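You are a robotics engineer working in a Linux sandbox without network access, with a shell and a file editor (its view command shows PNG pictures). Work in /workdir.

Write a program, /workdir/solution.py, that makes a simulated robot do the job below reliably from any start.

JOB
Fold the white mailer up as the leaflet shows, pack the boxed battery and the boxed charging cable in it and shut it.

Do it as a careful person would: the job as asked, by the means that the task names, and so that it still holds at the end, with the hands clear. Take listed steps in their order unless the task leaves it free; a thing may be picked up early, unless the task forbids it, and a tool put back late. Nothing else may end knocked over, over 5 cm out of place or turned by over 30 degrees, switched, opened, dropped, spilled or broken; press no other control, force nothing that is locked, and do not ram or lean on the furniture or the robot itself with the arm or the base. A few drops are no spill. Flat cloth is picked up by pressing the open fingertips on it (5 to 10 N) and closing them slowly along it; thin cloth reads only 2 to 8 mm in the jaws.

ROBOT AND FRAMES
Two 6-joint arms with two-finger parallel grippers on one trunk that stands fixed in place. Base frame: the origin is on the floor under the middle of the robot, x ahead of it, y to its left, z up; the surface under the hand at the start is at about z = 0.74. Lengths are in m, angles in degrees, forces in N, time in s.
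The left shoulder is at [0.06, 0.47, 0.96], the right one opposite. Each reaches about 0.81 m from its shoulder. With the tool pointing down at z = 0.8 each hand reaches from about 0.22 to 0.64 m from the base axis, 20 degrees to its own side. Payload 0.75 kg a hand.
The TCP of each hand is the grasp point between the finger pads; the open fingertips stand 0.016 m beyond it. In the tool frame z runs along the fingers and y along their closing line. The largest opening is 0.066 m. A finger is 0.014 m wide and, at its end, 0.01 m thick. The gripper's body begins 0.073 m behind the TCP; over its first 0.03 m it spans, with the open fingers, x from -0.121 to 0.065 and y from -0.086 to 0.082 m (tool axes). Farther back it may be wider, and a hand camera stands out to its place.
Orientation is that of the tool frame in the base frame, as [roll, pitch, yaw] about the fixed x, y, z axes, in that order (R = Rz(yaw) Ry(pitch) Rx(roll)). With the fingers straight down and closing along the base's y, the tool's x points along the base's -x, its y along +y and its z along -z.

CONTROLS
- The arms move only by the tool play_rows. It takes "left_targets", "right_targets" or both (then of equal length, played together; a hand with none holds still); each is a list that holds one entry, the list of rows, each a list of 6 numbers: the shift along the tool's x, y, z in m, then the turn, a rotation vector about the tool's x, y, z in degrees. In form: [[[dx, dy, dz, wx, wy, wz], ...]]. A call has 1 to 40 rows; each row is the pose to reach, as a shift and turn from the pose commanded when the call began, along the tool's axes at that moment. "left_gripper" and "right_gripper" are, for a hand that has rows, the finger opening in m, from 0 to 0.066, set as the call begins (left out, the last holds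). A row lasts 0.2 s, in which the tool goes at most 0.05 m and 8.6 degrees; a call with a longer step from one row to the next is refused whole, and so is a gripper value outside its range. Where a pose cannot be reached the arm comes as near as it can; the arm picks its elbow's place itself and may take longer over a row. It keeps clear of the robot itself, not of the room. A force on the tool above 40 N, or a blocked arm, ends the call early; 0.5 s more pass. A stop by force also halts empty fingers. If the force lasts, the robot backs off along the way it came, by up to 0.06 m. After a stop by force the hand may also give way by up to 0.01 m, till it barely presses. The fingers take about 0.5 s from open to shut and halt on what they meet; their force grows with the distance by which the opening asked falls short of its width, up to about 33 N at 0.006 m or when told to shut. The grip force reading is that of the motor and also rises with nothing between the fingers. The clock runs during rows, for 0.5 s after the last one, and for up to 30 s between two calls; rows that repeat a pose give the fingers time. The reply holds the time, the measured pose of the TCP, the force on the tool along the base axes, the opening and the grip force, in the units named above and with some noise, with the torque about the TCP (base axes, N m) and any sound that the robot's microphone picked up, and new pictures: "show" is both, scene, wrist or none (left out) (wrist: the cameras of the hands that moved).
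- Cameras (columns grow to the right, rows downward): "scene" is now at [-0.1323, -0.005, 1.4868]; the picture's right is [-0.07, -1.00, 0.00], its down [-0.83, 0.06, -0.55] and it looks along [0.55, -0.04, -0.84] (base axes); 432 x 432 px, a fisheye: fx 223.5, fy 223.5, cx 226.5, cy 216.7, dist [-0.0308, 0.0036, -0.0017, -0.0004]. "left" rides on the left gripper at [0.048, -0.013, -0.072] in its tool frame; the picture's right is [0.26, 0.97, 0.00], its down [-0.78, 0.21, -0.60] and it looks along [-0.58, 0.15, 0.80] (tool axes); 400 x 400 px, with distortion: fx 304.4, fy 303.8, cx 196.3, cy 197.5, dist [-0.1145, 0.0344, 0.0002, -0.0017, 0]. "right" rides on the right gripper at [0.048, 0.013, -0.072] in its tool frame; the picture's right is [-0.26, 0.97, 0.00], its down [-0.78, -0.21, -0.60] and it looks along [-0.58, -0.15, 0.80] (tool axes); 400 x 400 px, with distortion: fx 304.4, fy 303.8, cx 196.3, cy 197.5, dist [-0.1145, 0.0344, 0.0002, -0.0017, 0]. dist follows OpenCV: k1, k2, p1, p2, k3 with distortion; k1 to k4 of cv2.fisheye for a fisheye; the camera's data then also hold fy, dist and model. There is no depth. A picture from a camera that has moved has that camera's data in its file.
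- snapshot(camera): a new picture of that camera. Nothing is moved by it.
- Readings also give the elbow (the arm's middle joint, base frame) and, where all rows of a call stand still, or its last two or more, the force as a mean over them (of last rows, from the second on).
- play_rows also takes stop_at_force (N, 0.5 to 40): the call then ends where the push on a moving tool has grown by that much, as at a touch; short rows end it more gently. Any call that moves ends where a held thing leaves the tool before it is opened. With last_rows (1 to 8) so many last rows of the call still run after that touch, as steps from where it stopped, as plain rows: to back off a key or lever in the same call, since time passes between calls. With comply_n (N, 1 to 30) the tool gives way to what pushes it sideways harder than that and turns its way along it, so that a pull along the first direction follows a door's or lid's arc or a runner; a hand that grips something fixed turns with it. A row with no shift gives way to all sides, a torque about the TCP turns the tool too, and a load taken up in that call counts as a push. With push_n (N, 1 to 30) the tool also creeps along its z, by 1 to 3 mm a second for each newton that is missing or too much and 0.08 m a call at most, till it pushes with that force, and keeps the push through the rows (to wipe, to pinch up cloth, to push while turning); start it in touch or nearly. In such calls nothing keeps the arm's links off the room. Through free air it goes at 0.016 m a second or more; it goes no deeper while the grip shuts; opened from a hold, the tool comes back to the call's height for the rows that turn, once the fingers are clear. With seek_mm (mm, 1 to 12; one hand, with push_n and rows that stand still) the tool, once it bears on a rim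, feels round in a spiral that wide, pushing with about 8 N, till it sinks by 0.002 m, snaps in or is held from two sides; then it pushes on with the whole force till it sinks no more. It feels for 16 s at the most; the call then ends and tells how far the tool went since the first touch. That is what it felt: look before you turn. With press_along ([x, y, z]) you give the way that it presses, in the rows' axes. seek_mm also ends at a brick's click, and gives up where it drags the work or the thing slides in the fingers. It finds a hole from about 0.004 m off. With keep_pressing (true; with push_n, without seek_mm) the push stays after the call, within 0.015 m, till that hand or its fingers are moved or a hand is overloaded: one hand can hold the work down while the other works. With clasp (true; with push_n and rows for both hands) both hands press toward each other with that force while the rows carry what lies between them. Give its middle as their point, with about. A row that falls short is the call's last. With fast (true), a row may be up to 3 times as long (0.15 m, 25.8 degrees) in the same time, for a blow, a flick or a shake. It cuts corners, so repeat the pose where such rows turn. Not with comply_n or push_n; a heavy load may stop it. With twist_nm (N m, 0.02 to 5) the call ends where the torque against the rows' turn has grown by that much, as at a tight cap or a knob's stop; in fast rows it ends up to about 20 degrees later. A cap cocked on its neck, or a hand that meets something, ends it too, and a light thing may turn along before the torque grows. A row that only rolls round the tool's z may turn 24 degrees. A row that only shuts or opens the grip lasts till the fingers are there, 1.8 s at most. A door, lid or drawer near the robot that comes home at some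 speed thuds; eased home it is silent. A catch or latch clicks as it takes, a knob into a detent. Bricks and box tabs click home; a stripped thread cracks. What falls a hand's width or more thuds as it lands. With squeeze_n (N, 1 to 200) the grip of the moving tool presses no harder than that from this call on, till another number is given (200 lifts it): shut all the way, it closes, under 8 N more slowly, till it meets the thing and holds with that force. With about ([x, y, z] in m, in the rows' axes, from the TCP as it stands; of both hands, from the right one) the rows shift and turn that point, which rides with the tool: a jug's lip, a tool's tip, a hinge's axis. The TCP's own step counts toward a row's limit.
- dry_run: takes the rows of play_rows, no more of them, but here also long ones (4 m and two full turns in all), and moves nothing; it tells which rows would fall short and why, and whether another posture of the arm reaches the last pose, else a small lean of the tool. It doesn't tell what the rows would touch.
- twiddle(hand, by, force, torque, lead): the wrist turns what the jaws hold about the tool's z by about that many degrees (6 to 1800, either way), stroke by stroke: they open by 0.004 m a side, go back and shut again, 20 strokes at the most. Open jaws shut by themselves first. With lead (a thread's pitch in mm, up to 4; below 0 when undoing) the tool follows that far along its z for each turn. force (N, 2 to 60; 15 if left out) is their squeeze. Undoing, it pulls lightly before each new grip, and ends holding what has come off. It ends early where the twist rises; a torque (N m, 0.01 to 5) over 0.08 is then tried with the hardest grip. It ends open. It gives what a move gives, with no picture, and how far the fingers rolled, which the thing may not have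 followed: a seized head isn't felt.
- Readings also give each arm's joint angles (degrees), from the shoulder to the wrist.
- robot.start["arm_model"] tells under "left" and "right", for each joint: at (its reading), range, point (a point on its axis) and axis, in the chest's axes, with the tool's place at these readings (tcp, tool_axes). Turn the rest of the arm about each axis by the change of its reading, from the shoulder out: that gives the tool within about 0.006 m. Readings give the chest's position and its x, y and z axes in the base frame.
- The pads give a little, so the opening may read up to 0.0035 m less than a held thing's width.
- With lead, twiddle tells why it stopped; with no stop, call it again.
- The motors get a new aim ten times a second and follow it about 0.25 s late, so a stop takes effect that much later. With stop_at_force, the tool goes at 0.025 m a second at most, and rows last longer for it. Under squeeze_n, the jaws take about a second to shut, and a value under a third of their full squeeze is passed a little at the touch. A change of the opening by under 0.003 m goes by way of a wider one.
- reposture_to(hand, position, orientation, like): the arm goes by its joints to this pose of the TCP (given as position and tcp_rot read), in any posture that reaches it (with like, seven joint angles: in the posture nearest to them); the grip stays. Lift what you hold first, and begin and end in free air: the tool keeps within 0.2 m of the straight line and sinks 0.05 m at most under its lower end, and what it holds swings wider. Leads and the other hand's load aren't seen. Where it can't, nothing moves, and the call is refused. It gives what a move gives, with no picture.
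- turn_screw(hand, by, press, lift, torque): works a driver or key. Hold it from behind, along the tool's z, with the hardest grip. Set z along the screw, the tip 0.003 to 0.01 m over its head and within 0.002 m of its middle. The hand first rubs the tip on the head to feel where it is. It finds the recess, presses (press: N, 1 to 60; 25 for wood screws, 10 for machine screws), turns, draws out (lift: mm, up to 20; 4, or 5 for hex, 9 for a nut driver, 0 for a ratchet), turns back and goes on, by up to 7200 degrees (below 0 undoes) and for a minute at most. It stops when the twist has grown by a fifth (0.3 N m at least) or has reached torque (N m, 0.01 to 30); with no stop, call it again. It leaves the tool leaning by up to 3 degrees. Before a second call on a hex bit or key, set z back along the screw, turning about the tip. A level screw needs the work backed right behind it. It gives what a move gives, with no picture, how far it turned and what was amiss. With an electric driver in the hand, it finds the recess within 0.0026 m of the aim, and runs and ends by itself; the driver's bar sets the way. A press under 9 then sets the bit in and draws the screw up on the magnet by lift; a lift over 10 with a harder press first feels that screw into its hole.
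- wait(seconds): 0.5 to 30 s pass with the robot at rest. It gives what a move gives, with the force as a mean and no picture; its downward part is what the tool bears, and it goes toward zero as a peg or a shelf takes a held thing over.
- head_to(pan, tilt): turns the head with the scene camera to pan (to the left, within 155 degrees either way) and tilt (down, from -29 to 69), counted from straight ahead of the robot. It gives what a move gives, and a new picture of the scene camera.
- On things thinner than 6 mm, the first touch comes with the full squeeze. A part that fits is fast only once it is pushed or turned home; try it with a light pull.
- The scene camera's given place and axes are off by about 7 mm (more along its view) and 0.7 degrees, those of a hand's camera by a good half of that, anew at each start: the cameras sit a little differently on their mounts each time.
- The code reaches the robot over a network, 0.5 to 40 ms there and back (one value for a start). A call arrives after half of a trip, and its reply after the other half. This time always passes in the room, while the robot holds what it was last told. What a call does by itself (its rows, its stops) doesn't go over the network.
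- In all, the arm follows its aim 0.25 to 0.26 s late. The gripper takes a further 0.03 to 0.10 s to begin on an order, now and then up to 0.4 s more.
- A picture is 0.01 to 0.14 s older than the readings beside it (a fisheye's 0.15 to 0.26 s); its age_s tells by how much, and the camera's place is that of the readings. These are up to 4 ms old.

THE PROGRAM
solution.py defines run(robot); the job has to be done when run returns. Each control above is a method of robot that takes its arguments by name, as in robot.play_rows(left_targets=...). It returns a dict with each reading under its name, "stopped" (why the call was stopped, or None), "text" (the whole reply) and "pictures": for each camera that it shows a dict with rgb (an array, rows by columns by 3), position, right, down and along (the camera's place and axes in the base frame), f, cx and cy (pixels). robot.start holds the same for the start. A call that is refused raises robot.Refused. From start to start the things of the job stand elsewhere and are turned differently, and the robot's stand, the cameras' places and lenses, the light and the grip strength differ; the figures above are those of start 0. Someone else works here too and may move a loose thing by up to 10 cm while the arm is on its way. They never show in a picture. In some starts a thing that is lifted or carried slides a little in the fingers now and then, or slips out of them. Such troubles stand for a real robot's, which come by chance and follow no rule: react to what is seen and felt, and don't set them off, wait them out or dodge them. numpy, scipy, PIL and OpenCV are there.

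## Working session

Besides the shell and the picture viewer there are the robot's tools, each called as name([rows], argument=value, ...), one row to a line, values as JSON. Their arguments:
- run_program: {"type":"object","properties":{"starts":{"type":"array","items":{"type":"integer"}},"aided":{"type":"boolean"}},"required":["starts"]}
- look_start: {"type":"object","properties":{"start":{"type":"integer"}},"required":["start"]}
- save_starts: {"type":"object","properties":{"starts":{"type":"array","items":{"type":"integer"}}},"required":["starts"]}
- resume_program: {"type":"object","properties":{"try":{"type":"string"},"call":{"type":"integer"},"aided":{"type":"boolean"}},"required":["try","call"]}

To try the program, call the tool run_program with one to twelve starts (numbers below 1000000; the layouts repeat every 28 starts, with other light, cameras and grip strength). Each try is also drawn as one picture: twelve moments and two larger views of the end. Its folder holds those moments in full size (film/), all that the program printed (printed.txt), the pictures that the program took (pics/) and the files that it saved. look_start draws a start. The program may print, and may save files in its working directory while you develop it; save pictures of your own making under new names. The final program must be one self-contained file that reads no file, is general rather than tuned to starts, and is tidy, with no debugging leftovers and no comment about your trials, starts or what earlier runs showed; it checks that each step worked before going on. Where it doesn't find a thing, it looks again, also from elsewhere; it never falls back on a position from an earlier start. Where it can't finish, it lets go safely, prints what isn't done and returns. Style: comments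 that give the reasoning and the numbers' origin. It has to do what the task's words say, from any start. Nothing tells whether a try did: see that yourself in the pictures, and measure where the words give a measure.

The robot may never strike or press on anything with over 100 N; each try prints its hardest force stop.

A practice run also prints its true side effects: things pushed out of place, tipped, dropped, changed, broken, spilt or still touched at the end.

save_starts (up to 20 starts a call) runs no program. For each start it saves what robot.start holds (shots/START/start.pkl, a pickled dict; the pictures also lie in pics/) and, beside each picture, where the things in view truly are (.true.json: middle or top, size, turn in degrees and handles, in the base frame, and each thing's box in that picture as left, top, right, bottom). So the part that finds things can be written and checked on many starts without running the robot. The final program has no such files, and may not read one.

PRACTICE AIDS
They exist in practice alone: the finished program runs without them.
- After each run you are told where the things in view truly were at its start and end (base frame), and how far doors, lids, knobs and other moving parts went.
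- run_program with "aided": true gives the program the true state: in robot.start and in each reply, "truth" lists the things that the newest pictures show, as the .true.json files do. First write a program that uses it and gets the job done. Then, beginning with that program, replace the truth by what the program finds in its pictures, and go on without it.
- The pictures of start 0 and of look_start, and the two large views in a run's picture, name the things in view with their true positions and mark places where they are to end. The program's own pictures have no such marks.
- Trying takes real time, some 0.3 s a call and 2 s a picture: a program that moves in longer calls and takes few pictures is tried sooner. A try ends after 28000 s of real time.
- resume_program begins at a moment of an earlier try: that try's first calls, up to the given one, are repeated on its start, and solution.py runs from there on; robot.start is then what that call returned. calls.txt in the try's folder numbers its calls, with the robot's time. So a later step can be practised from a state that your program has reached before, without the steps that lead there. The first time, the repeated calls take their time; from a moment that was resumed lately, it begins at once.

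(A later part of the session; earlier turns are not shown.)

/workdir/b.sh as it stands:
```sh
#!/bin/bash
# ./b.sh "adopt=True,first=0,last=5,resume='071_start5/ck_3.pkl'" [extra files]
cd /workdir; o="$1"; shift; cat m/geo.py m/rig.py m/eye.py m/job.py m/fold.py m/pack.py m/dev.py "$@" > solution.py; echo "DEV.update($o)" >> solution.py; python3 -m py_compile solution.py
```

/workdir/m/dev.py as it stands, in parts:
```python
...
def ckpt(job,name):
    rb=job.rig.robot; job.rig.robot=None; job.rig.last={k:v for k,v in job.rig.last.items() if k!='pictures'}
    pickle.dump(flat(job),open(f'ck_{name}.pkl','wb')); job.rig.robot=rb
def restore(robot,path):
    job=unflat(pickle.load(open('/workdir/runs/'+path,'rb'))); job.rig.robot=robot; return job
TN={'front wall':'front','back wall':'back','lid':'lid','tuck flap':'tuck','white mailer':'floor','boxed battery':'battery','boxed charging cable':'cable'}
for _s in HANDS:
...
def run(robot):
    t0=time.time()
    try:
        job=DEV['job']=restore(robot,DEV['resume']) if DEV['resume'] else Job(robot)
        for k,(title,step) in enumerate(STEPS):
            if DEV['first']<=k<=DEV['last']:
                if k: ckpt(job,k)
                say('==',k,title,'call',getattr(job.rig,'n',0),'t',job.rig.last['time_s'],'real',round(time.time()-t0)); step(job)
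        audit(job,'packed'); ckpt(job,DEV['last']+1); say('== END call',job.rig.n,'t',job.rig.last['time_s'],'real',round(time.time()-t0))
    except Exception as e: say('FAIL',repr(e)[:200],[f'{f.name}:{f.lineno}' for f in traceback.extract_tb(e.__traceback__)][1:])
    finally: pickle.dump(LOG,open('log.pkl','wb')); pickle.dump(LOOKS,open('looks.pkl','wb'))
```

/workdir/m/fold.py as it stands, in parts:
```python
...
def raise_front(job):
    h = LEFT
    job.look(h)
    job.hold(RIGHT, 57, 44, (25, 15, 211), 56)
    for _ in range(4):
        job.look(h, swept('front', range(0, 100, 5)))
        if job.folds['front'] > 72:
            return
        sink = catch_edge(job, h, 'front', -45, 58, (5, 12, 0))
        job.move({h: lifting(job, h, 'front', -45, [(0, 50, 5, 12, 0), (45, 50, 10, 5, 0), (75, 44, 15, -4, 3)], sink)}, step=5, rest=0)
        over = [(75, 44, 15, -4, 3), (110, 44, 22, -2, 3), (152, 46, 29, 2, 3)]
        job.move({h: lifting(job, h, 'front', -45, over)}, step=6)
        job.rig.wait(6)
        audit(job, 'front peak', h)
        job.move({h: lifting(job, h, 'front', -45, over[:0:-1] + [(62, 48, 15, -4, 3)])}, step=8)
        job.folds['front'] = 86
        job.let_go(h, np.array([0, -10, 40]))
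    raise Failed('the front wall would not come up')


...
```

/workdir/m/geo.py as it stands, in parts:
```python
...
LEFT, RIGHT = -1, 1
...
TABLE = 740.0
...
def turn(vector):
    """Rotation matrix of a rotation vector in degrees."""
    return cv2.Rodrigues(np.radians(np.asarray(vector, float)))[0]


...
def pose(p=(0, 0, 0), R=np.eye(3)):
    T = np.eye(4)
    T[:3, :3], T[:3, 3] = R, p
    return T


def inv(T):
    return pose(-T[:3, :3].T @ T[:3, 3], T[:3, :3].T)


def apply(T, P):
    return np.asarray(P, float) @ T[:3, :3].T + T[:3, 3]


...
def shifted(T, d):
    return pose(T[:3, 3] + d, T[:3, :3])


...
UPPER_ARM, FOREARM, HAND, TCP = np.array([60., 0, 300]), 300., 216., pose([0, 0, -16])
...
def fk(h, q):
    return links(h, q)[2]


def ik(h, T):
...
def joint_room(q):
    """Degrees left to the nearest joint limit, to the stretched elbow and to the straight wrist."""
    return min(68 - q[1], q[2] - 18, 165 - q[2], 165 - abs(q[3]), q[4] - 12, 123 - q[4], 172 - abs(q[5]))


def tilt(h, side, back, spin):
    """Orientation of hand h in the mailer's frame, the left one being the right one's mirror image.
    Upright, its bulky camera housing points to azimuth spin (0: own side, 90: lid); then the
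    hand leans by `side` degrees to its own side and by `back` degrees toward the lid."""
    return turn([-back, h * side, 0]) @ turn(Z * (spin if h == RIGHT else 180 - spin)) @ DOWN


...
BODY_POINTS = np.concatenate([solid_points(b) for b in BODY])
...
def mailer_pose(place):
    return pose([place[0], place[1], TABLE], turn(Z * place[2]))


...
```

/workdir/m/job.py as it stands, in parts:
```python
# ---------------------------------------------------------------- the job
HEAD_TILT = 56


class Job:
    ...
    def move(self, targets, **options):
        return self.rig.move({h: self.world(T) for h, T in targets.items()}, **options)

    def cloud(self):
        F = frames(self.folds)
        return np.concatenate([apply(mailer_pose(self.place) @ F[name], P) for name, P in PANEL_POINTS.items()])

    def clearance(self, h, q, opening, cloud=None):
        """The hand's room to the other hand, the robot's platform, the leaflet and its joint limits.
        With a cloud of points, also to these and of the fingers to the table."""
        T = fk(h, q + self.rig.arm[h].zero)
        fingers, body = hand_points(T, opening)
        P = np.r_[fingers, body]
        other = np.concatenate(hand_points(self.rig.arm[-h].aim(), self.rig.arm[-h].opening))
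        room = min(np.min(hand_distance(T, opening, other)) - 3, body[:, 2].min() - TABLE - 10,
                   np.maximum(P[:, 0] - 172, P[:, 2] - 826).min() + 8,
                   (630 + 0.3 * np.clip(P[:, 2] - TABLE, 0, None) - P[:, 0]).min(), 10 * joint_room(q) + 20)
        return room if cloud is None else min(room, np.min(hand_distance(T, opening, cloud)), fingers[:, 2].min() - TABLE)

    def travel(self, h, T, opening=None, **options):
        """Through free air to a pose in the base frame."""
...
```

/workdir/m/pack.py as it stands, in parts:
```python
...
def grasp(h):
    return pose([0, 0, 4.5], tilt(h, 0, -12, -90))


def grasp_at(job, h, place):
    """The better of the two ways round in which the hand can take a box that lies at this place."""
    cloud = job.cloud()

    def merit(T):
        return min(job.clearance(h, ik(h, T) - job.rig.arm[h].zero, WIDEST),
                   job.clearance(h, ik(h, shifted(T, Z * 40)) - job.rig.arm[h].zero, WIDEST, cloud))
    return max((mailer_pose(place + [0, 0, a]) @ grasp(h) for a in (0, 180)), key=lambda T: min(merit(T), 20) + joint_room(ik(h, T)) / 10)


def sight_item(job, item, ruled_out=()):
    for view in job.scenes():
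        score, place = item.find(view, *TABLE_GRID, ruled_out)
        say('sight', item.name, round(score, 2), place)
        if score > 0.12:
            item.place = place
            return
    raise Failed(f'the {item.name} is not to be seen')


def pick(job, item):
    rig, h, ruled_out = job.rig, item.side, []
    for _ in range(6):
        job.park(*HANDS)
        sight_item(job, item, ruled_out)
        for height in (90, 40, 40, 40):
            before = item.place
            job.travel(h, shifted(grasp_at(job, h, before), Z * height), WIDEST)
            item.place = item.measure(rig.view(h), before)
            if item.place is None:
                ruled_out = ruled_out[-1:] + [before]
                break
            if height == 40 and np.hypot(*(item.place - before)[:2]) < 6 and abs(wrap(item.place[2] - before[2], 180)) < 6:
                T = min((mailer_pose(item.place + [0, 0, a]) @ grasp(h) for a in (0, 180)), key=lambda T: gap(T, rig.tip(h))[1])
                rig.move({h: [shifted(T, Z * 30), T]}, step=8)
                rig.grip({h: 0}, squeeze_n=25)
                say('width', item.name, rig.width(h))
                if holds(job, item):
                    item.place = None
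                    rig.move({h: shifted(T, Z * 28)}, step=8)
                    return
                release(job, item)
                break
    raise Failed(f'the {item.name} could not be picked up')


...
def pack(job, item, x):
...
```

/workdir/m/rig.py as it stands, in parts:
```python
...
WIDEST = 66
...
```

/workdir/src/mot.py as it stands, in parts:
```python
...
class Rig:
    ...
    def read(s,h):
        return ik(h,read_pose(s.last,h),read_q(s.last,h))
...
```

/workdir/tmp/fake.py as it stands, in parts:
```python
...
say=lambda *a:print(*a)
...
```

run_program(starts=[5,1,10], aided=true)

```text
start 5: the program ran to its end; ended at 331 s after 133 calls; force stops 0; side effects: spares box is still touched; spares box back is still touched; picture: runs/071_start5/film.png
truly, at the start (base frame, m): white mailer middle [0.304, -0.008, 0.741], turned -81.0 degrees; boxed battery middle [0.323, -0.343, 0.748], turned 127.0 degrees; white mailer inside top [0.308, -0.008, 0.742], turned -81.0 degrees; boxed charging cable middle [0.296, 0.302, 0.749], turned 161.0 degrees; white mailer right outer wall middle [0.321, -0.127, 0.741], turned to -0.0 degrees (shut 90.0, open 0.0); white mailer right wall top middle [0.326, -0.158, 0.741], turned to 0.0 degrees (shut 90.0, open 0.0); white mailer right inner wall middle [0.331, -0.188, 0.741], turned to 0.0 degrees (shut 90.0, open 0.0); white mailer right back ear middle [0.4, -0.107, 0.741], turned to 0.0 degrees (shut 90.0, open 0.0); white mailer right front ear middle [0.24, -0.131, 0.741], turned to -0.0 degrees (shut 90.0, open 0.0); white mailer back wall middle [0.385, 0.004, 0.741], turned to -0.0 degrees (shut 90.0, open 0.0); white mailer front wall middle [0.222, -0.02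, 0.741], turned to 0.0 degrees (shut 90.0, open 0.0); white mailer right lid wing middle [0.483, -0.087, 0.741], turned to 0.0 degrees (shut 90.0, open 0.0); white mailer left back ear middle [0.367, 0.114, 0.741], turned to 0.0 degrees (shut 90.0, open 0.0); white mailer left outer wall middle [0.286, 0.111, 0.741], turned to -0.0 degrees (shut 90.0, open 0.0); white mailer left wall top middle [0.281, 0.141, 0.741], turned to 0.0 degrees (shut 90.0, open 0.0); white mailer left inner wall middle [0.277, 0.172, 0.741], turned to 0.0 degrees (shut 90.0, open 0.0)
truly, at the end (base frame, m): white mailer middle [0.345, 0.001, 0.741], turned -88.0 degrees; boxed battery middle [0.323, -0.343, 0.748], turned 127.0 degrees; white mailer inside top [0.349, 0.001, 0.742], turned -88.0 degrees; boxed charging cable middle [0.296, 0.302, 0.749], turned 161.0 degrees; white mailer right back ear middle [0.429, -0.108, 0.741], turned to 0.1 degrees (shut 90.0, open 0.0); white mailer back wall middle [0.427, 0.003, 0.741], turned to 0.0 degrees (shut 90.0, open 0.0); white mailer right outer wall middle [0.348, -0.119, 0.741], turned to 0.0 degrees (shut 90.0, open 0.0); white mailer front wall middle [0.263, -0.001, 0.741], turned to 0.0 degrees (shut 90.0, open 0.0); white mailer left front ear middle [0.261, 0.111, 0.741], turned to 0.0 degrees (shut 90.0, open 0.0); white mailer right inner wall middle [0.35, -0.181, 0.741], turned to -0.0 degrees (shut 90.0, open 0.0); white mailer lid middle [0.509, 0.006, 0.741], turned to 0.0 degrees (shut 90.0, open 0.0); white mailer right front ear middle [0.267, -0.113, 0.741], turned to 0.0 degrees (shut 90.0, open 0.0); white mailer left outer wall middle [0.341, 0.121, 0.741], turned to -0.0 degrees (shut 90.0, open 0.0); white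 mailer left wall top middle [0.34, 0.152, 0.741], turned to -0.0 degrees (shut 90.0, open 0.0); white mailer left back ear middle [0.422, 0.115, 0.741], turned to 0.0 degrees (shut 90.0, open 0.0); white mailer left inner wall middle [0.34, 0.183, 0.741], turned to -0.0 degrees (shut 90.0, open 0.0)
truly, parts that move: white mailer right outer wall turns from 90 (shut) to 0 (open) degrees: -0 at the start, -0 to -0 on the way, 0 at the end; white mailer right wall top turns from 90 (shut) to 0 (open) degrees: 0 at the start, 0 to 0 on the way, -0 at the end; white mailer right inner wall turns from 90 (shut) to 0 (open) degrees: 0 at the start, 0 to 0 on the way, -0 at the end; white mailer right back ear turns from 90 (shut) to 0 (open) degrees: 0 at the start, -0.1 to 0.1 on the way, 0.1 at the end; white mailer right front ear turns from 90 (shut) to 0 (open) degrees: -0 at the start, -0 to -0 on the way, 0 at the end; white mailer back wall turns from 90 (shut) to 0 (open) degrees: -0 at the start, -0.1 to -0 on the way, 0 at the end; white mailer front wall turns from 90 (shut) to 0 (open) degrees: 0 at the start, 0 to 0 on the way, 0 at the end; white mailer right lid wing turns from 90 (shut) to 0 (open) degrees: 0 at the start, 0 to 0.1 on the way, 0.1 at the end

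start 1: the program ran to its end; ended at 378 s after 160 calls; force stops 0; side effects: spares box is still touched; spares box back is still touched; picture: runs/071_start1/film.png
truly, at the start (base frame, m): white mailer middle [0.297, -0.115, 0.741], turned -110.0 degrees; boxed battery middle [0.449, -0.424, 0.748], turned -97.0 degrees; white mailer inside top [0.301, -0.116, 0.742], turned -110.0 degrees; boxed charging cable middle [0.31, 0.158, 0.749], turned 93.0 degrees; white mailer left front ear middle [0.26, 0.018, 0.741], turned to -0.0 degrees (shut 90.0, open 0.0); white mailer left outer wall middle [0.339, -0.002, 0.741], turned to -0.0 degrees (shut 90.0, open 0.0); white mailer left wall top middle [0.35, 0.027, 0.741], turned to 0.0 degrees (shut 90.0, open 0.0); white mailer left inner wall middle [0.361, 0.056, 0.741], turned to 0.0 degrees (shut 90.0, open 0.0); white mailer front wall middle [0.22, -0.086, 0.741], turned to 0.0 degrees (shut 90.0, open 0.0); white mailer left back ear middle [0.412, -0.038, 0.741], turned to 0.0 degrees (shut 90.0, open 0.0); white mailer back wall middle [0.375, -0.144, 0.741], turned to -0.0 degrees (shut 90.0, open 0.0); white mailer left lid wing middle [0.488, -0.075, 0.741], turned to 0.0 degrees (shut 90.0, open 0.0); white mailer right outer wall middle [0.256, -0.227, 0.741], turned to -0.0 degrees (shut 90.0, open 0.0); white mailer lid middle [0.451, -0.172, 0.741], turned to -0.0 degrees (shut 90.0, open 0.0); white mailer right back ear middle [0.334, -0.248, 0.741], turned to 0.0 degrees (shut 90.0, open 0.0); white mailer right lid wing middle [0.416, -0.27, 0.741], turned to 0.0 degrees (shut 90.0, open 0.0)
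truly, at the end (base frame, m): white mailer middle [0.353, -0.003, 0.741], turned -90.0 degrees; boxed battery middle [0.449, -0.424, 0.748], turned -97.0 degrees; white mailer inside top [0.357, -0.003, 0.742], turned -90.0 degrees; boxed charging cable middle [0.492, 0.213, 0.749], turned -90.0 degrees; white mailer right back ear middle [0.433, -0.115, 0.741], turned to 0.1 degrees (shut 90.0, open 0.0); white mailer back wall middle [0.435, -0.003, 0.741], turned to 0.0 degrees (shut 90.0, open 0.0); white mailer right outer wall middle [0.352, -0.123, 0.741], turned to 0.0 degrees (shut 90.0, open 0.0); white mailer front wall middle [0.271, -0.003, 0.741], turned to -0.0 degrees (shut 90.0, open 0.0); white mailer left front ear middle [0.272, 0.109, 0.741], turned to -0.0 degrees (shut 90.0, open 0.0); white mailer right inner wall middle [0.352, -0.185, 0.741], turned to -0.0 degrees (shut 90.0, open 0.0); white mailer lid middle [0.517, -0.004, 0.741], turned to 0.0 degrees (shut 90.0, open 0.0); white mailer right front ear middle [0.271, -0.114, 0.741], turned to 0.1 degrees (shut 90.0, open 0.0); white mailer left outer wall middle [0.353, 0.117, 0.741], turned to -0.0 degrees (shut 90.0, open 0.0); white mailer left wall top middle [0.354, 0.148, 0.741], turned to -0.0 degrees (shut 90.0, open 0.0); white mailer left back ear middle [0.434, 0.109, 0.741], turned to 0.0 degrees (shut 90.0, open 0.0); white mailer left inner wall middle [0.354, 0.179, 0.741], turned to -0.0 degrees (shut 90.0, open 0.0)
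truly, parts that move: white mailer left front ear turns from 90 (shut) to 0 (open) degrees: -0 at the start, -0 to -0 on the way, -0 at the end; white mailer left outer wall turns from 90 (shut) to 0 (open) degrees: -0 at the start, -0 to 0.3 on the way, -0 at the end; white mailer left wall top turns from 90 (shut) to 0 (open) degrees: 0 at the start, 0 to 0 on the way, -0 at the end; white mailer left inner wall turns from 90 (shut) to 0 (open) degrees: 0 at the start, 0 to 0 on the way, -0 at the end; white mailer front wall turns from 90 (shut) to 0 (open) degrees: 0 at the start, 0 to 0 on the way, -0 at the end; white mailer left back ear turns from 90 (shut) to 0 (open) degrees: 0 at the start, -0.1 to 0 on the way, 0 at the end; white mailer back wall turns from 90 (shut) to 0 (open) degrees: -0 at the start, -0.1 to -0 on the way, 0 at the end; white mailer left lid wing turns from 90 (shut) to 0 (open) degrees: 0 at the start, 0 to 0 on the way, 0 at the end

start 10: the program ran to its end; ended at 356 s after 146 calls; force stops 0; side effects: spares box is still touched; spares box back is still touched; picture: runs/071_start10/film.png
truly, at the start (base frame, m): white mailer middle [0.405, -0.083, 0.741], turned -123.0 degrees; boxed battery middle [0.5, -0.357, 0.748], turned 164.0 degrees; white mailer inside top [0.408, -0.085, 0.742], turned -123.0 degrees; boxed charging cable middle [0.536, 0.292, 0.749], turned 81.0 degrees; white mailer right wall top middle [0.323, -0.21, 0.741], turned to 0.0 degrees (shut 90.0, open 0.0); white mailer right inner wall middle [0.306, -0.236, 0.741], turned to 0.0 degrees (shut 90.0, open 0.0); white mailer right outer wall middle [0.339, -0.184, 0.741], turned to -0.0 degrees (shut 90.0, open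 0.0); white mailer right back ear middle [0.412, -0.221, 0.741], turned to 0.0 degrees (shut 90.0, open 0.0); white mailer right front ear middle [0.276, -0.133, 0.741], turned to -0.0 degrees (shut 90.0, open 0.0); white mailer right lid wing middle [0.487, -0.26, 0.741], turned to 0.0 degrees (shut 90.0, open 0.0); white mailer back wall middle [0.474, -0.128, 0.741], turned to -0.0 degrees (shut 90.0, open 0.0); white mailer left front ear middle [0.397, 0.055, 0.741], turned to -0.0 degrees (shut 90.0, open 0.0); white mailer front wall middle [0.336, -0.039, 0.741], turned to 0.0 degrees (shut 90.0, open 0.0); white mailer lid middle [0.542, -0.172, 0.741], turned to -0.0 degrees (shut 90.0, open 0.0); white mailer left outer wall middle [0.47, 0.018, 0.741], turned to -0.0 degrees (shut 90.0, open 0.0); white mailer left wall top middle [0.487, 0.044, 0.741], turned to 0.0 degrees (shut 90.0, open 0.0)
truly, at the end (base frame, m): white mailer middle [0.359, -0.006, 0.741], turned -91.0 degrees; boxed battery middle [0.5, -0.357, 0.748], turned 164.0 degrees; white mailer inside top [0.363, -0.006, 0.742], turned -91.0 degrees; boxed charging cable middle [0.536, 0.292, 0.749], turned 81.0 degrees; white mailer right back ear middle [0.439, -0.118, 0.741], turned to 0.1 degrees (shut 90.0, open 0.0); white mailer right outer wall middle [0.358, -0.126, 0.741], turned to 0.0 degrees (shut 90.0, open 0.0); white mailer back wall middle [0.442, -0.007, 0.741], turned to 0.0 degrees (shut 90.0, open 0.0); white mailer front wall middle [0.277, -0.005, 0.741], turned to 0.1 degrees (shut 90.0, open 0.0); white mailer left front ear middle [0.28, 0.107, 0.741], turned to 0.0 degrees (shut 90.0, open 0.0); white mailer right inner wall middle [0.357, -0.188, 0.741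], turned to -0.0 degrees (shut 90.0, open 0.0); white mailer lid middle [0.523, -0.007, 0.741], turned to -0.0 degrees (shut 90.0, open 0.0); white mailer right front ear middle [0.277, -0.117, 0.741], turned to 0.0 degrees (shut 90.0, open 0.0); white mailer left outer wall middle [0.361, 0.114, 0.741], turned to -0.0 degrees (shut 90.0, open 0.0); white mailer left wall top middle [0.361, 0.146, 0.741], turned to 0.5 degrees (shut 90.0, open 0.0); white mailer left back ear middle [0.441, 0.105, 0.741], turned to 0.1 degrees (shut 90.0, open 0.0); white mailer left inner wall middle [0.361, 0.176, 0.741], turned to -0.0 degrees (shut 90.0, open 0.0)
truly, parts that move: white mailer right wall top turns from 90 (shut) to 0 (open) degrees: 0 at the start, 0 to 0 on the way, -0 at the end; white mailer right inner wall turns from 90 (shut) to 0 (open) degrees: 0 at the start, 0 to 0 on the way, -0 at the end; white mailer right outer wall turns from 90 (shut) to 0 (open) degrees: -0 at the start, -0 to -0 on the way, 0 at the end; white mailer right back ear turns from 90 (shut) to 0 (open) degrees: 0 at the start, -0.1 to 0.1 on the way, 0.1 at the end; white mailer right front ear turns from 90 (shut) to 0 (open) degrees: -0 at the start, -0 to -0 on the way, 0 at the end; white mailer right lid wing turns from 90 (shut) to 0 (open) degrees: 0 at the start, 0 to 0.2 on the way, 0.1 at the end; white mailer back wall turns from 90 (shut) to 0 (open) degrees: -0 at the start, -0.1 to -0 on the way, 0 at the end; white mailer left front ear turns from 90 (shut) to 0 (open) degrees: -0 at the start, -0 to -0 on the way, 0 at the end
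```

```bash
cd /workdir; for s in 5 1 10; do echo "# $s"; cut -c1-200 runs/071_start$s/out.txt | head -60; done
```

```text
# 5
== 0 finding the mailer call 0 t 0.0 real 0
sight 0.73 (([296.4,  -9. , -81.2]), (0.97))
RESYNC 1 4.355380123940863 0.6549297298299633
calibrated 12 0.32 [301.9 -11.  -82.2]
calibrated 12 0.32 [301.9 -11.  -82.2]
sight 0.73 (([295.1,  -9.1, -81.2]), (0.98))
bias [-1.7 -2.8 -1. ]
T 23 set up, home [347.   0. -90.] scene error [ 5.5 -2.  -1. ] off [0. 0. 1.] 
== 1 laying the mailer straight call 23 t 84.6 real 115
sight battery 0.57 [ 313. -350.  126.]
sight cable 0.42 [292. 298. 162.]
sight 0.63 (([301.8, -11.3, -82.2]), (0.96))
sight 0.85 (([343.7,  -0.3, -89.3]), (0.99))
T 40 dragged off [-0.5  0.6  0.4] 
== 2 front wall call 40 t 126.1 real 175
L 44 share 0.98 n 173 doubt 0.5 moved [-0.1  0.2  0.6] err [-0.2 -0.8 -0.7] 
L 51 share 0.97 n 144 doubt 0.5 moved [ 0.1 -0.2  0.1] err [ 0.1 -0.5 -0.7] front=0/-1
call 54 ["left hand out of reach, approached as far as the arm can: row 4 (row 4: the arm would meet the robot's body; s"]
T 58 pass1 front sink -0.2 off [ 0.  -0.2  0. ] [-1.  1.  6.] 
T 64 front peak off [-0.2 -0.3 -0.1] [-0.  1.  6.] 
RESYNC -1 6.684637330343791 0.1452329034470855
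L 73 share 0.92 n 133 doubt 0.6 moved [-0.5 -0.5 -0.1] err [-0.3 -0.4 -0.7] front=0/20
call 76 ["left hand out of reach, approached as far as the arm can: row 4 (row 4: the arm would meet the robot's body; s"]
T 80 pass1 front sink -0.3 off [-0.2 -0.3  0.4] [-1. -1.  6.] 
T 86 front peak off [-0.3 -0.5  0.5] [-1.  0.  5.] 
RESYNC -1 6.150305971283841 0.14768203545665257
L 95 share 0.93 n 133 doubt 0.6 moved [-0.3 -0.5  0.5] err [-0.2 -0.1 -1.2] front=0/20
call 98 ["left hand out of reach, approached as far as the arm can: row 4 (row 4: the arm would meet the robot's body; s"]
T 102 pass1 front sink -0.5 off [-0.  0. -0.] [-1. -0.  6.] 
T 108 front peak off [-0.  -0.3 -0.1] [0. 0. 6.] 
RESYNC -1 6.143066592091799 0.18090069242140902
L 117 share 0.92 n 135 doubt 0.6 moved [-0.  -0.3 -0.1] err [-0.9 -0.3 -1.1] front=0/20
call 120 ["left hand out of reach, approached as far as the arm can: row 4 (row 4: the arm would meet the robot's body; s"]
T 124 pass1 front sink -0.4 off [ 0.  -0.2  0. ] [-0. -0.  6.] 
T 130 front peak off [ 0.  -0.2  0. ] [0. 0. 6.] 
FAIL Failed('the front wall would not come up') ['raise_front:1023']
# 1
== 0 finding the mailer call 0 t 0.0 real 0
sight 0.69 (([ 303.3, -112.9, -110.7]), (0.98))
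calibrated 12 0.44 [ 289.7 -114.2 -109.9]
calibrated 12 0.44 [ 289.7 -114.3 -109.9]
sight 0.69 (([ 305.5, -113.1, -110.7]), (0.99))
bias [-7.5  0.5  0.1]
T 21 set up, home [345.   0. -90.] scene error [-13.6  -1.4   0.8] off [ 0.   0.  -0.1] 
== 1 laying the mailer straight call 21 t 69.2 real 104
sight battery 0.42 [ 445. -419.   84.]
sight cable 0.23 [292. 154.  96.]
spot cable 480 214 75.93799
sight cable 0.24 [292. 154.  96.]
I 29 cable score 0.49 share 0.84 n 140 doubt [0.2 0.2 0.4] err [-2.   0.9 -0.1]
I 31 cable score 0.50 share 0.82 n 125 doubt [0.2 0.2 0.4] err [-2.3  0.8  0. ]
width cable 44.5
sight cable 0.23 [469. 214.  96.]
sight 0.59 (([ 289.7, -114.4, -109.9]), (0.98))
sight 0.87 (([348. ,  -3.3, -92.5]), (1.0))
T 54 dragged off [ 1.5  0.1 -0.6] 
sight battery 0.42 [ 445. -419.   84.]
sight cable 0.23 [469. 214.  96.]
sight 0.78 (([348. ,  -3.3, -92.5]), (1.0))
sight 0.86 (([345. ,  -0.9, -90.1]), (0.99))
T 67 dragged off [ 1.4  0.4 -0.7] 
== 2 front wall call 67 t 177.0 real 262
L 71 share 0.98 n 171 doubt 0.4 moved [ 1.2  0.2 -0.7] err [-1.2  1.   0.3] 
L 78 share 0.99 n 142 doubt 0.5 moved [-0.  -0.2  0. ] err [-0.9  1.1  0.4] front=0/3
call 81 ["left hand out of reach, approached as far as the arm can: row 3 (row 3: the arm would meet the robot's body; s"]
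T 85 pass1 front sink -3.0 off [-0.3 -0.2  0.1] [-1. -1. 10.] 
T 91 front peak off [-0.3 -0.4  0.2] [-1. -0.  8.] 
RESYNC -1 9.908668846542936 0.14964453633105512
L 100 share 0.99 n 144 doubt 0.5 moved [-0.5 -0.4  0.3] err [-1.   0.7  0.2] front=0/4
call 103 ["left hand out of reach, approached as far as the arm can: row 3 (row 3: the arm would meet the robot's body; s"]
T 107 pass1 front sink -1.9 off [-0.  -0.2  0.1] [-1.  1.  9.] 
T 113 front peak off [-0.  -0.3  0. ] [-0. -0.  8.] 
RESYNC -1 10.219792540911838 0.27381002565771145
L 122 share 0.98 n 142 doubt 0.5 moved [-0.  -0.5  0.1] err [-1.3  0.8  0.2] front=0/4
call 125 ["left hand out of reach, approached as far as the arm can: row 3 (row 3: the arm would meet the robot's body; s"]
T 129 pass1 front sink -3.3 off [-0.5  0.  -0. ] [-1.  0.  9.] 
T 135 front peak off [-0.7 -0.2  0.1] [-1.  1.  9.] 
RESYNC -1 8.975257274134464 0.3247619214929307
L 144 share 0.99 n 145 doubt 0.5 moved [-0.7 -0.4  0.2] err [-0.8  0.7  0.1] front=-0/4
call 147 ["left hand out of reach, approached as far as the arm can: row 3 (row 3: the arm would meet the robot's body; s"]
T 151 pass1 front sink -4.1 off [-0.  -0.2  0.1] [-0. -0. 11.] 
T 157 front peak off [-0.  -0.2  0.1] [-1. -1.  7.] 
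FAIL Failed('the front wall would not come up') ['raise_front:1023']
# 10
== 0 finding the mailer call 0 t 0.0 real 0
sight 0.88 (([ 391.6,  -74.5, -122.4]), (0.99))
RESYNC 1 4.013651460191066 0.3789243021505402
calibrated 12 0.31 [ 405.6  -80.2 -122.1]
calibrated 12 0.3 [ 405.6  -80.2 -122.2]
sight 0.89 (([ 389.9,  -74.9, -122.4]), (0.99))
bias [0.9 2.8 0.9]
T 23 set up, home [359.   0. -90.] scene error [14.1 -5.7  0.2] off [ 0.   0.  -0.9] 
== 1 laying the mailer straight call 23 t 77.1 real 108
sight battery 0.49 [ 502. -359.  168.]
sight cable 0.39 [526. 298.  72.]
sight 0.75 (([ 405.9,  -79.2, -122.1]), (0.98))
sight 0.86 (([367.1,  -0.1, -94.9]), (0.99))
T 40 dragged off [-0.3 -1.4 -0.1] 
sight battery 0.49 [ 502. -359.  168.]
sight cable 0.39 [526. 298.  72.]
sight 0.78 (([367.1,   0.4, -94.9]), (0.97))
sight 0.85 (([360.2,  -0.2, -90.4]), (0.99))
T 53 dragged off [ 0.5 -2.1 -0.7] 
== 2 front wall call 53 t 152.5 real 219
L 57 share 0.98 n 176 doubt 0.4 moved [ 0.2 -1.7 -0.5] err [-0.5 -0.6  0.7] 
L 64 share 0.97 n 144 doubt 0.5 moved [-0.2 -0.2 -0. ] err [ 0.5 -0.2  0.9] front=0/4
call 67 ["left hand out of reach, approached as far as the arm can: row 4 (row 4: the arm would meet the robot's body; s"]
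T 71 pass1 front sink -0.3 off [0. 0. 0.] [-1. -1.  4.] 
T 77 front peak off [-0.2 -0.   0.1] [-0. -0.  5.] 
RESYNC -1 5.1694166801288235 0.4387913469811993
L 86 share 0.97 n 143 doubt 0.5 moved [-0.1 -0.4  0.1] err [ 0.2 -0.4  0.8] front=0/4
call 89 ["left hand out of reach, approached as far as the arm can: row 4 (row 4: the arm would meet the robot's body; s"]
T 93 pass1 front sink 0.3 off [-0. -0. -0.] [ 0. -0.  5.] 
T 99 front peak off [-0.  -0.2 -0. ] [0. 0. 5.] 
RESYNC -1 5.043918315397951 0.30276024527607004
L 108 share 0.97 n 143 doubt 0.5 moved [-0.  -0.2 -0. ] err [ 0.7 -0.2  0.9] front=0/4
call 111 ["left hand out of reach, approached as far as the arm can: row 4 (row 4: the arm would meet the robot's body; s"]
T 115 pass1 front sink 1.3 off [ 0. -0. -0.] [-1. -0.  5.] 
T 121 front peak off [ 0. -0. -0.] [-1. -0.  5.] 
RESYNC -1 5.219308062038035 0.24724089300871444
L 130 share 0.97 n 143 doubt 0.5 moved [ 0.  -0.2  0.1] err [ 0.4 -0.3  0.8] front=0/4
call 133 ["left hand out of reach, approached as far as the arm can: row 4 (row 4: the arm would meet the robot's body; s"]
T 137 pass1 front sink 0.3 off [-0. -0. -0.] [-1. -1.  6.] 
T 143 front peak off [-0. -0. -0.] [-1.  1.  6.] 
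FAIL Failed('the front wall would not come up') ['raise_front:1023']
```

```bash
cd /workdir; export OMP_NUM_THREADS=1; cat > tmp/q1.py <<'E'
import pickle,glob
exec(open('m/geo.py').read())
np.set_printoptions(precision=1,suppress=True,linewidth=200)
for d,ns in (('048_start5',(48,49,50)),('071_start5',(53,54,55,56)),('071_start1',(80,81,82)),('071_start10',(66,67,68))):
    L={e['n']:e for e in pickle.load(open(f'runs/{d}/log.pkl','rb'))}
    for n in ns:
        e=L[n]; r=e['r']; R=Rotation.from_euler('xyz',r['left_tcp_rot'],degrees=True).as_matrix(); T=pose(np.array(r['left_position'])*1000,R)@inv(TCP)
        C=e['arm'][LEFT]['command']; ends=lambda T:min((apply(T,[0,s*84,-88]) for s in (1,-1)),key=lambda p:p[0])
        print(d,n,e['name'],'tip',T[:3,3],'bar',ends(T),'cmd',C[:3,3],ends(C),'z',T[:3,2].round(2)*100,e['arm'][LEFT]['zero'] if n==ns[0] else '')
        for l in r['text'].split('\n'):
            if 'reach' in l: print(l)
E
python3 tmp/q1.py; grep -l "meet the robot" runs/*/out.txt
```

```text
048_start5 48 play_rows tip [218.   49.4 758.8] bar [154.6  57.2 862.3] cmd [220.2  43.  763.7] [156.1  52.5 866.7] z [-21.  -7. -98.] [ 0.2  0.1  0.3  0.7 -1.5  0. ]
048_start5 49 play_rows tip [218.3  48.6 743.9] bar [154.7  56.3 847.3] cmd [220.2  42.8 744.6] [156.2  52.9 847.5] z [-21.  -7. -98.] 
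048_start5 50 play_rows tip [228.7  48.8 743.8] bar [166.2  56.9 847.9] cmd [237.   45.8 747.5] [173.2  54.9 850.7] z [-22.  -6. -97.] 
071_start5 53 play_rows tip [213.1  47.8 756.7] bar [149.7  52.9 860.4] cmd [213.1  44.7 759.7] [149.4  50.4 863.2] z [-21.  -7. -98.] [ 0.2  0.   0.3  0.7 -1.4 -0.1]
071_start5 54 play_rows tip [213.   47.4 744.5] bar [149.7  52.2 848.3] cmd [213.5  43.5 741.3] [149.8  50.1 844.7] z [-21.  -7. -97.] 
left hand out of reach, approached as far as the arm can: row 4 (row 4: the arm would meet the robot's body; short by 0.006 m and 0.0 degrees)
071_start5 55 play_rows tip [229.   47.5 748.7] bar [165.5  52.8 852.3] cmd [232.4  42.6 748.1] [168.4  49.4 851.3] z [-21.  -7. -97.] 
071_start5 56 play_rows tip [243.4  47.9 785.5] bar [179.8  53.3 889. ] cmd [249.6  37.7 802.9] [183.3  47.8 904.5] z [-21.  -7. -98.] 
071_start1 80 play_rows tip [221.9  35.4 755.7] bar [152.8  47.6 855.1] cmd [221.1  33.8 758.9] [151.9  46.4 858.1] z [-16. -12. -98.] [-0.9  0.3 -0.1  1.5  3.5 -1.7]
071_start1 81 play_rows tip [221.   36.  746.4] bar [152.2  48.6 846. ] cmd [221.7  32.7 740.6] [152.4  46.2 839.6] z [-16. -12. -98.] 
left hand out of reach, approached as far as the arm can: row 3 (row 3: the arm would meet the robot's body; short by 0.005 m and 0.0 degrees)
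071_start1 82 play_rows tip [236.2  37.3 753.2] bar [167.2  49.4 852.7] cmd [240.9  31.3 750.2] [171.   44.7 848.9] z [-16. -11. -98.] 
071_start10 66 play_rows tip [230.   42.7 753.4] bar [164.2  54.2 855.1] cmd [229.8  41.  756.4] [163.7  52.7 857.8] z [-19.  -8. -98.] [-0.8 -0.2  0.2  1.4  0.8  0.1]
071_start10 67 play_rows tip [229.3  43.  741.1] bar [163.9  54.2 843.1] cmd [230.3  40.  738. ] [164.1  52.6 839.3] z [-19.  -8. -98.] 
left hand out of reach, approached as far as the arm can: row 4 (row 4: the arm would meet the robot's body; short by 0.005 m and 0.0 degrees)
071_start10 68 play_rows tip [244.9  44.1 745.4] bar [179.   55.1 847.1] cmd [249.4  38.5 745. ] [182.8  51.2 846. ] z [-19.  -8. -98.] 
runs/014_start2/out.txt
runs/015_start2/out.txt
runs/016_start2/out.txt
runs/017_start2/out.txt
runs/026_start5/out.txt
runs/027_start5/out.txt
runs/028_start5/out.txt
runs/071_start1/out.txt
runs/071_start10/out.txt
runs/071_start5/out.txt
```

```bash
cd /workdir; export OMP_NUM_THREADS=1; python3 - <<'E'
s=open('m/fold.py').read()
s=s.replace("58, (5, 12, 0))","58, (4, 24, 0))").replace("[(0, 50, 5, 12, 0), (45, 50, 10, 5, 0),","[(0, 50, 4, 24, 0), (45, 50, 10, 10, 0),")
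open('m/fold.py','w').write(s)
s=open('m/job.py').read()
s=s.replace("np.maximum(P[:, 0] - 172, P[:, 2] - 826).min() + 8,","2 * (np.hypot(*np.maximum(told[:, ::2] - PLATFORM, 0).T).min() - 15),")
s=s.replace("        P = np.r_[fingers, body]\n","        P, told = np.r_[fingers, body], apply(fk(h, q), BODY_POINTS)\n")
s=s.replace("HEAD_TILT = 56\n","HEAD_TILT = 56\nPLATFORM = 172, 826\n")
open('m/job.py','w').write(s)
s=open('m/pack.py').read()
a=s.index("def grasp_at"); b=s.index("def sight_item")
s=s[:a]+'''def grasp_room(job, h, T):
    zero = job.rig.arm[h].zero
    return min(job.clearance(h, ik(h, T) - zero, WIDEST), job.clearance(h, ik(h, shifted(T, Z * 40)) - zero, WIDEST, job.cloud()))


def grasp_at(job, h, place):
    """The better of the two ways round in which the hand can take a box that lies at this place."""
    return max((mailer_pose(place + [0, 0, a]) @ grasp(h) for a in (0, 180)),
               key=lambda T: min(grasp_room(job, h, T), 20) + joint_room(ik(h, T)) / 10)


def push_out(job, item):
    """Pushes a box away from the robot's platform, beside which the hand has no room to take it."""
    h, near = item.side, apply(mailer_pose(item.place), item.corners)[:, 0].min()
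    T = pose([near - 22, item.place[1], TABLE + 8], turn(Z * -90) @ tilt(h, 0, 27, 90))
    job.travel(h, shifted(T, Z * 40), 36)
    job.rig.move({h: [T, shifted(T, X * 70), shifted(T, [62, 0, 40])]}, step=8)


'''+s[b:]
s=s.replace('''        for height in (90, 40, 40, 40):
''','''        if item.place[0] < 300 and grasp_room(job, h, grasp_at(job, h, item.place)) < 20:
            push_out(job, item)
            continue
        for height in (90, 40, 40, 40):
''')
open('m/pack.py','w').write(s)
s=open('m/dev.py').read()
s=s.replace("job.rig.robot=rb\n","job.rig.robot=rb\n    open(f'ck_{name}.txt','w').write(repr(sig(job.rig.last)))\ndef sig(r): return [float(r['time_s'])/100]+[float(x) for x in list(r['left_position'])+list(r['right_position'])]\n")
s=s.replace("        job=DEV['job']=restore(robot,DEV['resume']) if DEV['resume'] else Job(robot)\n","""        if robot.start['time_s']>1:
            import glob
            f=min(sorted(glob.glob('/workdir/runs/*/ck_*.txt'))[::-1],key=lambda f:np.abs(np.array(eval(open(f).read()))-sig(robot.start)).sum())[14:-3]
            say('resumed',f); DEV['first']=int(f.split('_')[-1][:-1]); job=restore(robot,f+'pkl'); job.rig.last=robot.start
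        else: job=Job(robot)
        DEV['job']=job
""")
open('m/dev.py','w').write(s)
import pickle,glob
for f in glob.glob('runs/071*/ck_*.pkl'):
    r=pickle.load(open(f,'rb'))[2]['rig'][2]['last']
    open(f[:-3]+'txt','w').write(repr([float(r['time_s'])/100]+[float(x) for x in list(r['left_position'])+list(r['right_position'])]))
E
cat > o.sh <<'E'
#!/bin/bash
# ./o.sh RUN [regex to drop] [width]
cd /workdir; for d in runs/$1*; do echo "# $d"; grep -vE "^(sight|calibrated|bias|resumed|width)${2:+|$2}" $d/out.txt | sed -E 's/ +/ /g; s/\[ /[/g; s/\. /  /g; s/ +/ /g; s/\.\]/]/g' | cut -c1-${3:-170}; done
E
chmod +x o.sh; ./b.sh "adopt=True"; python3 tmp/fake.py "[((345,0,-90),(345,0,-90),((323,-343,127),(296,302,161)))]"
```

```text
sight battery 1 [ 323. -343.  127.]
width battery 1
sight cable 1 [296. 302. 161.]
width cable 1
(345, 0, -90) (345, 0, -90) ok 262 21.8 s
```

resume_program(try="runs/071_start5", call=40, aided=true)

```text
start 5: the program ran to its end; ended at 598 s after 226 calls; force stops 1, the hardest at 48 N; side effects: spares box front is still touched; picture: runs/072_start5/film.png
truly, at the start (base frame, m): white mailer middle [0.304, -0.008, 0.741], turned -81.0 degrees; boxed battery middle [0.323, -0.343, 0.748], turned 127.0 degrees; white mailer inside top [0.308, -0.008, 0.742], turned -81.0 degrees; boxed charging cable middle [0.296, 0.302, 0.749], turned 161.0 degrees; white mailer right outer wall middle [0.321, -0.127, 0.741], turned to -0.0 degrees (shut 90.0, open 0.0); white mailer right wall top middle [0.326, -0.158, 0.741], turned to 0.0 degrees (shut 90.0, open 0.0); white mailer right inner wall middle [0.331, -0.188, 0.741], turned to 0.0 degrees (shut 90.0, open 0.0); white mailer right back ear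 middle [0.4, -0.107, 0.741], turned to 0.0 degrees (shut 90.0, open 0.0); white mailer right front ear middle [0.24, -0.131, 0.741], turned to -0.0 degrees (shut 90.0, open 0.0); white mailer back wall middle [0.385, 0.004, 0.741], turned to -0.0 degrees (shut 90.0, open 0.0); white mailer front wall middle [0.222, -0.02, 0.741], turned to 0.0 degrees (shut 90.0, open 0.0); white mailer right lid wing middle [0.483, -0.087, 0.741], turned to 0.0 degrees (shut 90.0, open 0.0); white mailer left back ear middle [0.367, 0.114, 0.741], turned to 0.0 degrees (shut 90.0, open 0.0); white mailer left outer wall middle [0.286, 0.111, 0.741], turned to -0.0 degrees (shut 90.0, open 0.0); white mailer left wall top middle [0.281, 0.141, 0.741], turned to 0.0 degrees (shut 90.0, open 0.0); white mailer left inner wall middle [0.277, 0.172, 0.741], turned to 0.0 degrees (shut 90.0, open 0.0)
truly, at the end (base frame, m): white mailer middle [0.417, 0.23, 0.741], turned -104.0 degrees; boxed battery middle [0.347, -0.043, 0.748], turned -84.0 degrees; white mailer inside top [0.42, 0.229, 0.742], turned -104.0 degrees; boxed charging cable middle [0.34, 0.31, 0.749], turned -179.0 degrees; white mailer front wall middle [0.366, 0.243, 0.77], turned to 92.0 degrees (shut 90.0, open 0.0); white mailer left front ear middle [0.41, 0.324, 0.768], turned to 89.1 degrees (shut 90.0, open 0.0); white mailer left outer wall middle [0.444, 0.339, 0.761], turned to 43.5 degrees (shut 90.0, open 0.0); white mailer left wall top middle [0.449, 0.361, 0.783], turned to 1.2 degrees (shut 90.0, open 0.0); white mailer left inner wall middle [0.451, 0.369, 0.812], turned to 32.3 degrees (shut 90.0, open 0.0); white mailer left back ear middle [0.473, 0.31, 0.772], turned to 84.1 degrees (shut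 90.0, open 0.0); white mailer back wall middle [0.474, 0.216, 0.77], turned to 79.5 degrees (shut 90.0, open 0.0); white mailer right front ear middle [0.367, 0.151, 0.768], turned to 88.4 degrees (shut 90.0, open 0.0); white mailer left lid wing middle [0.514, 0.313, 0.851], turned to 0.2 degrees (shut 90.0, open 0.0); white mailer lid middle [0.488, 0.212, 0.85], turned to -0.1 degrees (shut 90.0, open 0.0); white mailer right back ear middle [0.429, 0.134, 0.772], turned to 86.0 degrees (shut 90.0, open 0.0); white mailer right outer wall middle [0.388, 0.116, 0.752], turned to 22.3 degrees (shut 90.0, open 0.0)
truly, parts that move: white mailer right outer wall turns from 90 (shut) to 0 (open) degrees: -0 at the start, -3.1 to 90.6 on the way, 22.3 at the end; white mailer right wall top turns from 90 (shut) to 0 (open) degrees: 0 at the start, -0.9 to 20.4 on the way, 5.2 at the end; white mailer right inner wall turns from 90 (shut) to 0 (open) degrees: 0 at the start, 0 to 30.1 on the way, 9.3 at the end; white mailer right back ear turns from 90 (shut) to 0 (open) degrees: 0 at the start, -22.3 to 147.8 on the way, 86 at the end; white mailer right front ear turns from 90 (shut) to 0 (open) degrees: -0 at the start, -20.4 to 151.7 on the way, 88.4 at the end; white mailer back wall turns from 90 (shut) to 0 (open) degrees: -0 at the start, -0.1 to 102.5 on the way, 79.5 at the end; white mailer front wall turns from 90 (shut) to 0 (open) degrees: 0 at the start, 0 to 146.8 on the way, 92 at the end; white mailer right lid wing turns from 90 (shut) to 0 (open) degrees: 0 at the start, 0 to 0.1 on the way, 0.1 at the end
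```

resume_program(try="runs/071_start1", call=67, aided=true)

```text
start 1: the program ran to its end; ended at 581 s after 196 calls; force stops 0; side effects: none; picture: runs/073_start1/film.png
truly, at the start (base frame, m): white mailer middle [0.297, -0.115, 0.741], turned -110.0 degrees; boxed battery middle [0.449, -0.424, 0.748], turned -97.0 degrees; white mailer inside top [0.301, -0.116, 0.742], turned -110.0 degrees; boxed charging cable middle [0.31, 0.158, 0.749], turned 93.0 degrees; white mailer left front ear middle [0.26, 0.018, 0.741], turned to -0.0 degrees (shut 90.0, open 0.0); white mailer left outer wall middle [0.339, -0.002, 0.741], turned to -0.0 degrees (shut 90.0, open 0.0); white mailer left wall top middle [0.35, 0.027, 0.741], turned to 0.0 degrees (shut 90.0, open 0.0); white mailer left inner wall middle [0.361, 0.056, 0.741], turned to 0.0 degrees (shut 90.0, open 0.0); white mailer front wall middle [0.22, -0.086, 0.741], turned to 0.0 degrees (shut 90.0, open 0.0); white mailer left back ear middle [0.412, -0.038, 0.741], turned to 0.0 degrees (shut 90.0, open 0.0); white mailer back wall middle [0.375, -0.144, 0.741], turned to -0.0 degrees (shut 90.0, open 0.0); white mailer left lid wing middle [0.488, -0.075, 0.741], turned to 0.0 degrees (shut 90.0, open 0.0); white mailer right outer wall middle [0.256, -0.227, 0.741], turned to -0.0 degrees (shut 90.0, open 0.0); white mailer lid middle [0.451, -0.172, 0.741], turned to -0.0 degrees (shut 90.0, open 0.0); white mailer right back ear middle [0.334, -0.248, 0.741], turned to 0.0 degrees (shut 90.0, open 0.0); white mailer right lid wing middle [0.416, -0.27, 0.741], turned to 0.0 degrees (shut 90.0, open 0.0)
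truly, at the end (base frame, m): white mailer middle [0.357, -0.003, 0.741], turned -92.0 degrees; boxed battery middle [0.449, -0.424, 0.748], turned -97.0 degrees; white mailer inside top [0.361, -0.003, 0.742], turned -92.0 degrees; boxed charging cable middle [0.491, 0.213, 0.749], turned -90.0 degrees; folded blue t-shirt middle [0.405, 0.496, 0.769], turned -89.0 degrees; folded blue t-shirt middle [0.411, 0.488, 0.749], turned -91.0 degrees; replacement screen middle [0.305, -0.583, 0.754], turned -90.0 degrees; white mailer right inner wall middle [0.354, -0.142, 0.816], turned to 14.6 degrees (shut 90.0, open 0.0); white mailer left inner wall middle [0.361, 0.139, 0.815], turned to 23.3 degrees (shut 90.0, open 0.0); pressure plate middle [0.465, -0.583, 0.757], turned -90.0 degrees; white mailer right lid wing middle [0.43, -0.109, 0.851], turned to 0.2 degrees (shut 90.0, open 0.0); white mailer left lid wing middle [0.435, 0.1, 0.851], turned to 0.1 degrees (shut 90.0, open 0.0); purple phone middle [0.305, -0.675, 0.757], turned -90.0 degrees; white mailer right outer wall middle [0.355, -0.112, 0.763], turned to 49.3 degrees (shut 90.0, open 0.0); white mailer left outer wall middle [0.36, 0.108, 0.763], turned to 48.1 degrees (shut 90.0, open 0.0); phone board middle [0.385, -0.675, 0.746], turned -90.0 degrees
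truly, parts that move: white mailer left front ear turns from 90 (shut) to 0 (open) degrees: -0 at the start, -27.7 to 152.2 on the way, 89 at the end; white mailer left outer wall turns from 90 (shut) to 0 (open) degrees: -0 at the start, -0.1 to 90.5 on the way, 48.1 at the end; white mailer left wall top turns from 90 (shut) to 0 (open) degrees: 0 at the start, -0.1 to 14.9 on the way, 1.3 at the end; white mailer left inner wall turns from 90 (shut) to 0 (open) degrees: 0 at the start, 0 to 44.3 on the way, 23.3 at the end; white mailer front wall turns from 90 (shut) to 0 (open) degrees: 0 at the start, 0 to 149.7 on the way, 88.4 at the end; white mailer left back ear turns from 90 (shut) to 0 (open) degrees: 0 at the start, -72.6 to 147.6 on the way, 86.3 at the end; white mailer back wall turns from 90 (shut) to 0 (open) degrees: -0 at the start, -0.1 to 100.3 on the way, 78.8 at the end; white mailer left lid wing turns from 90 (shut) to 0 (open) degrees: 0 at the start, 0 to 0.2 on the way, 0.1 at the end
```

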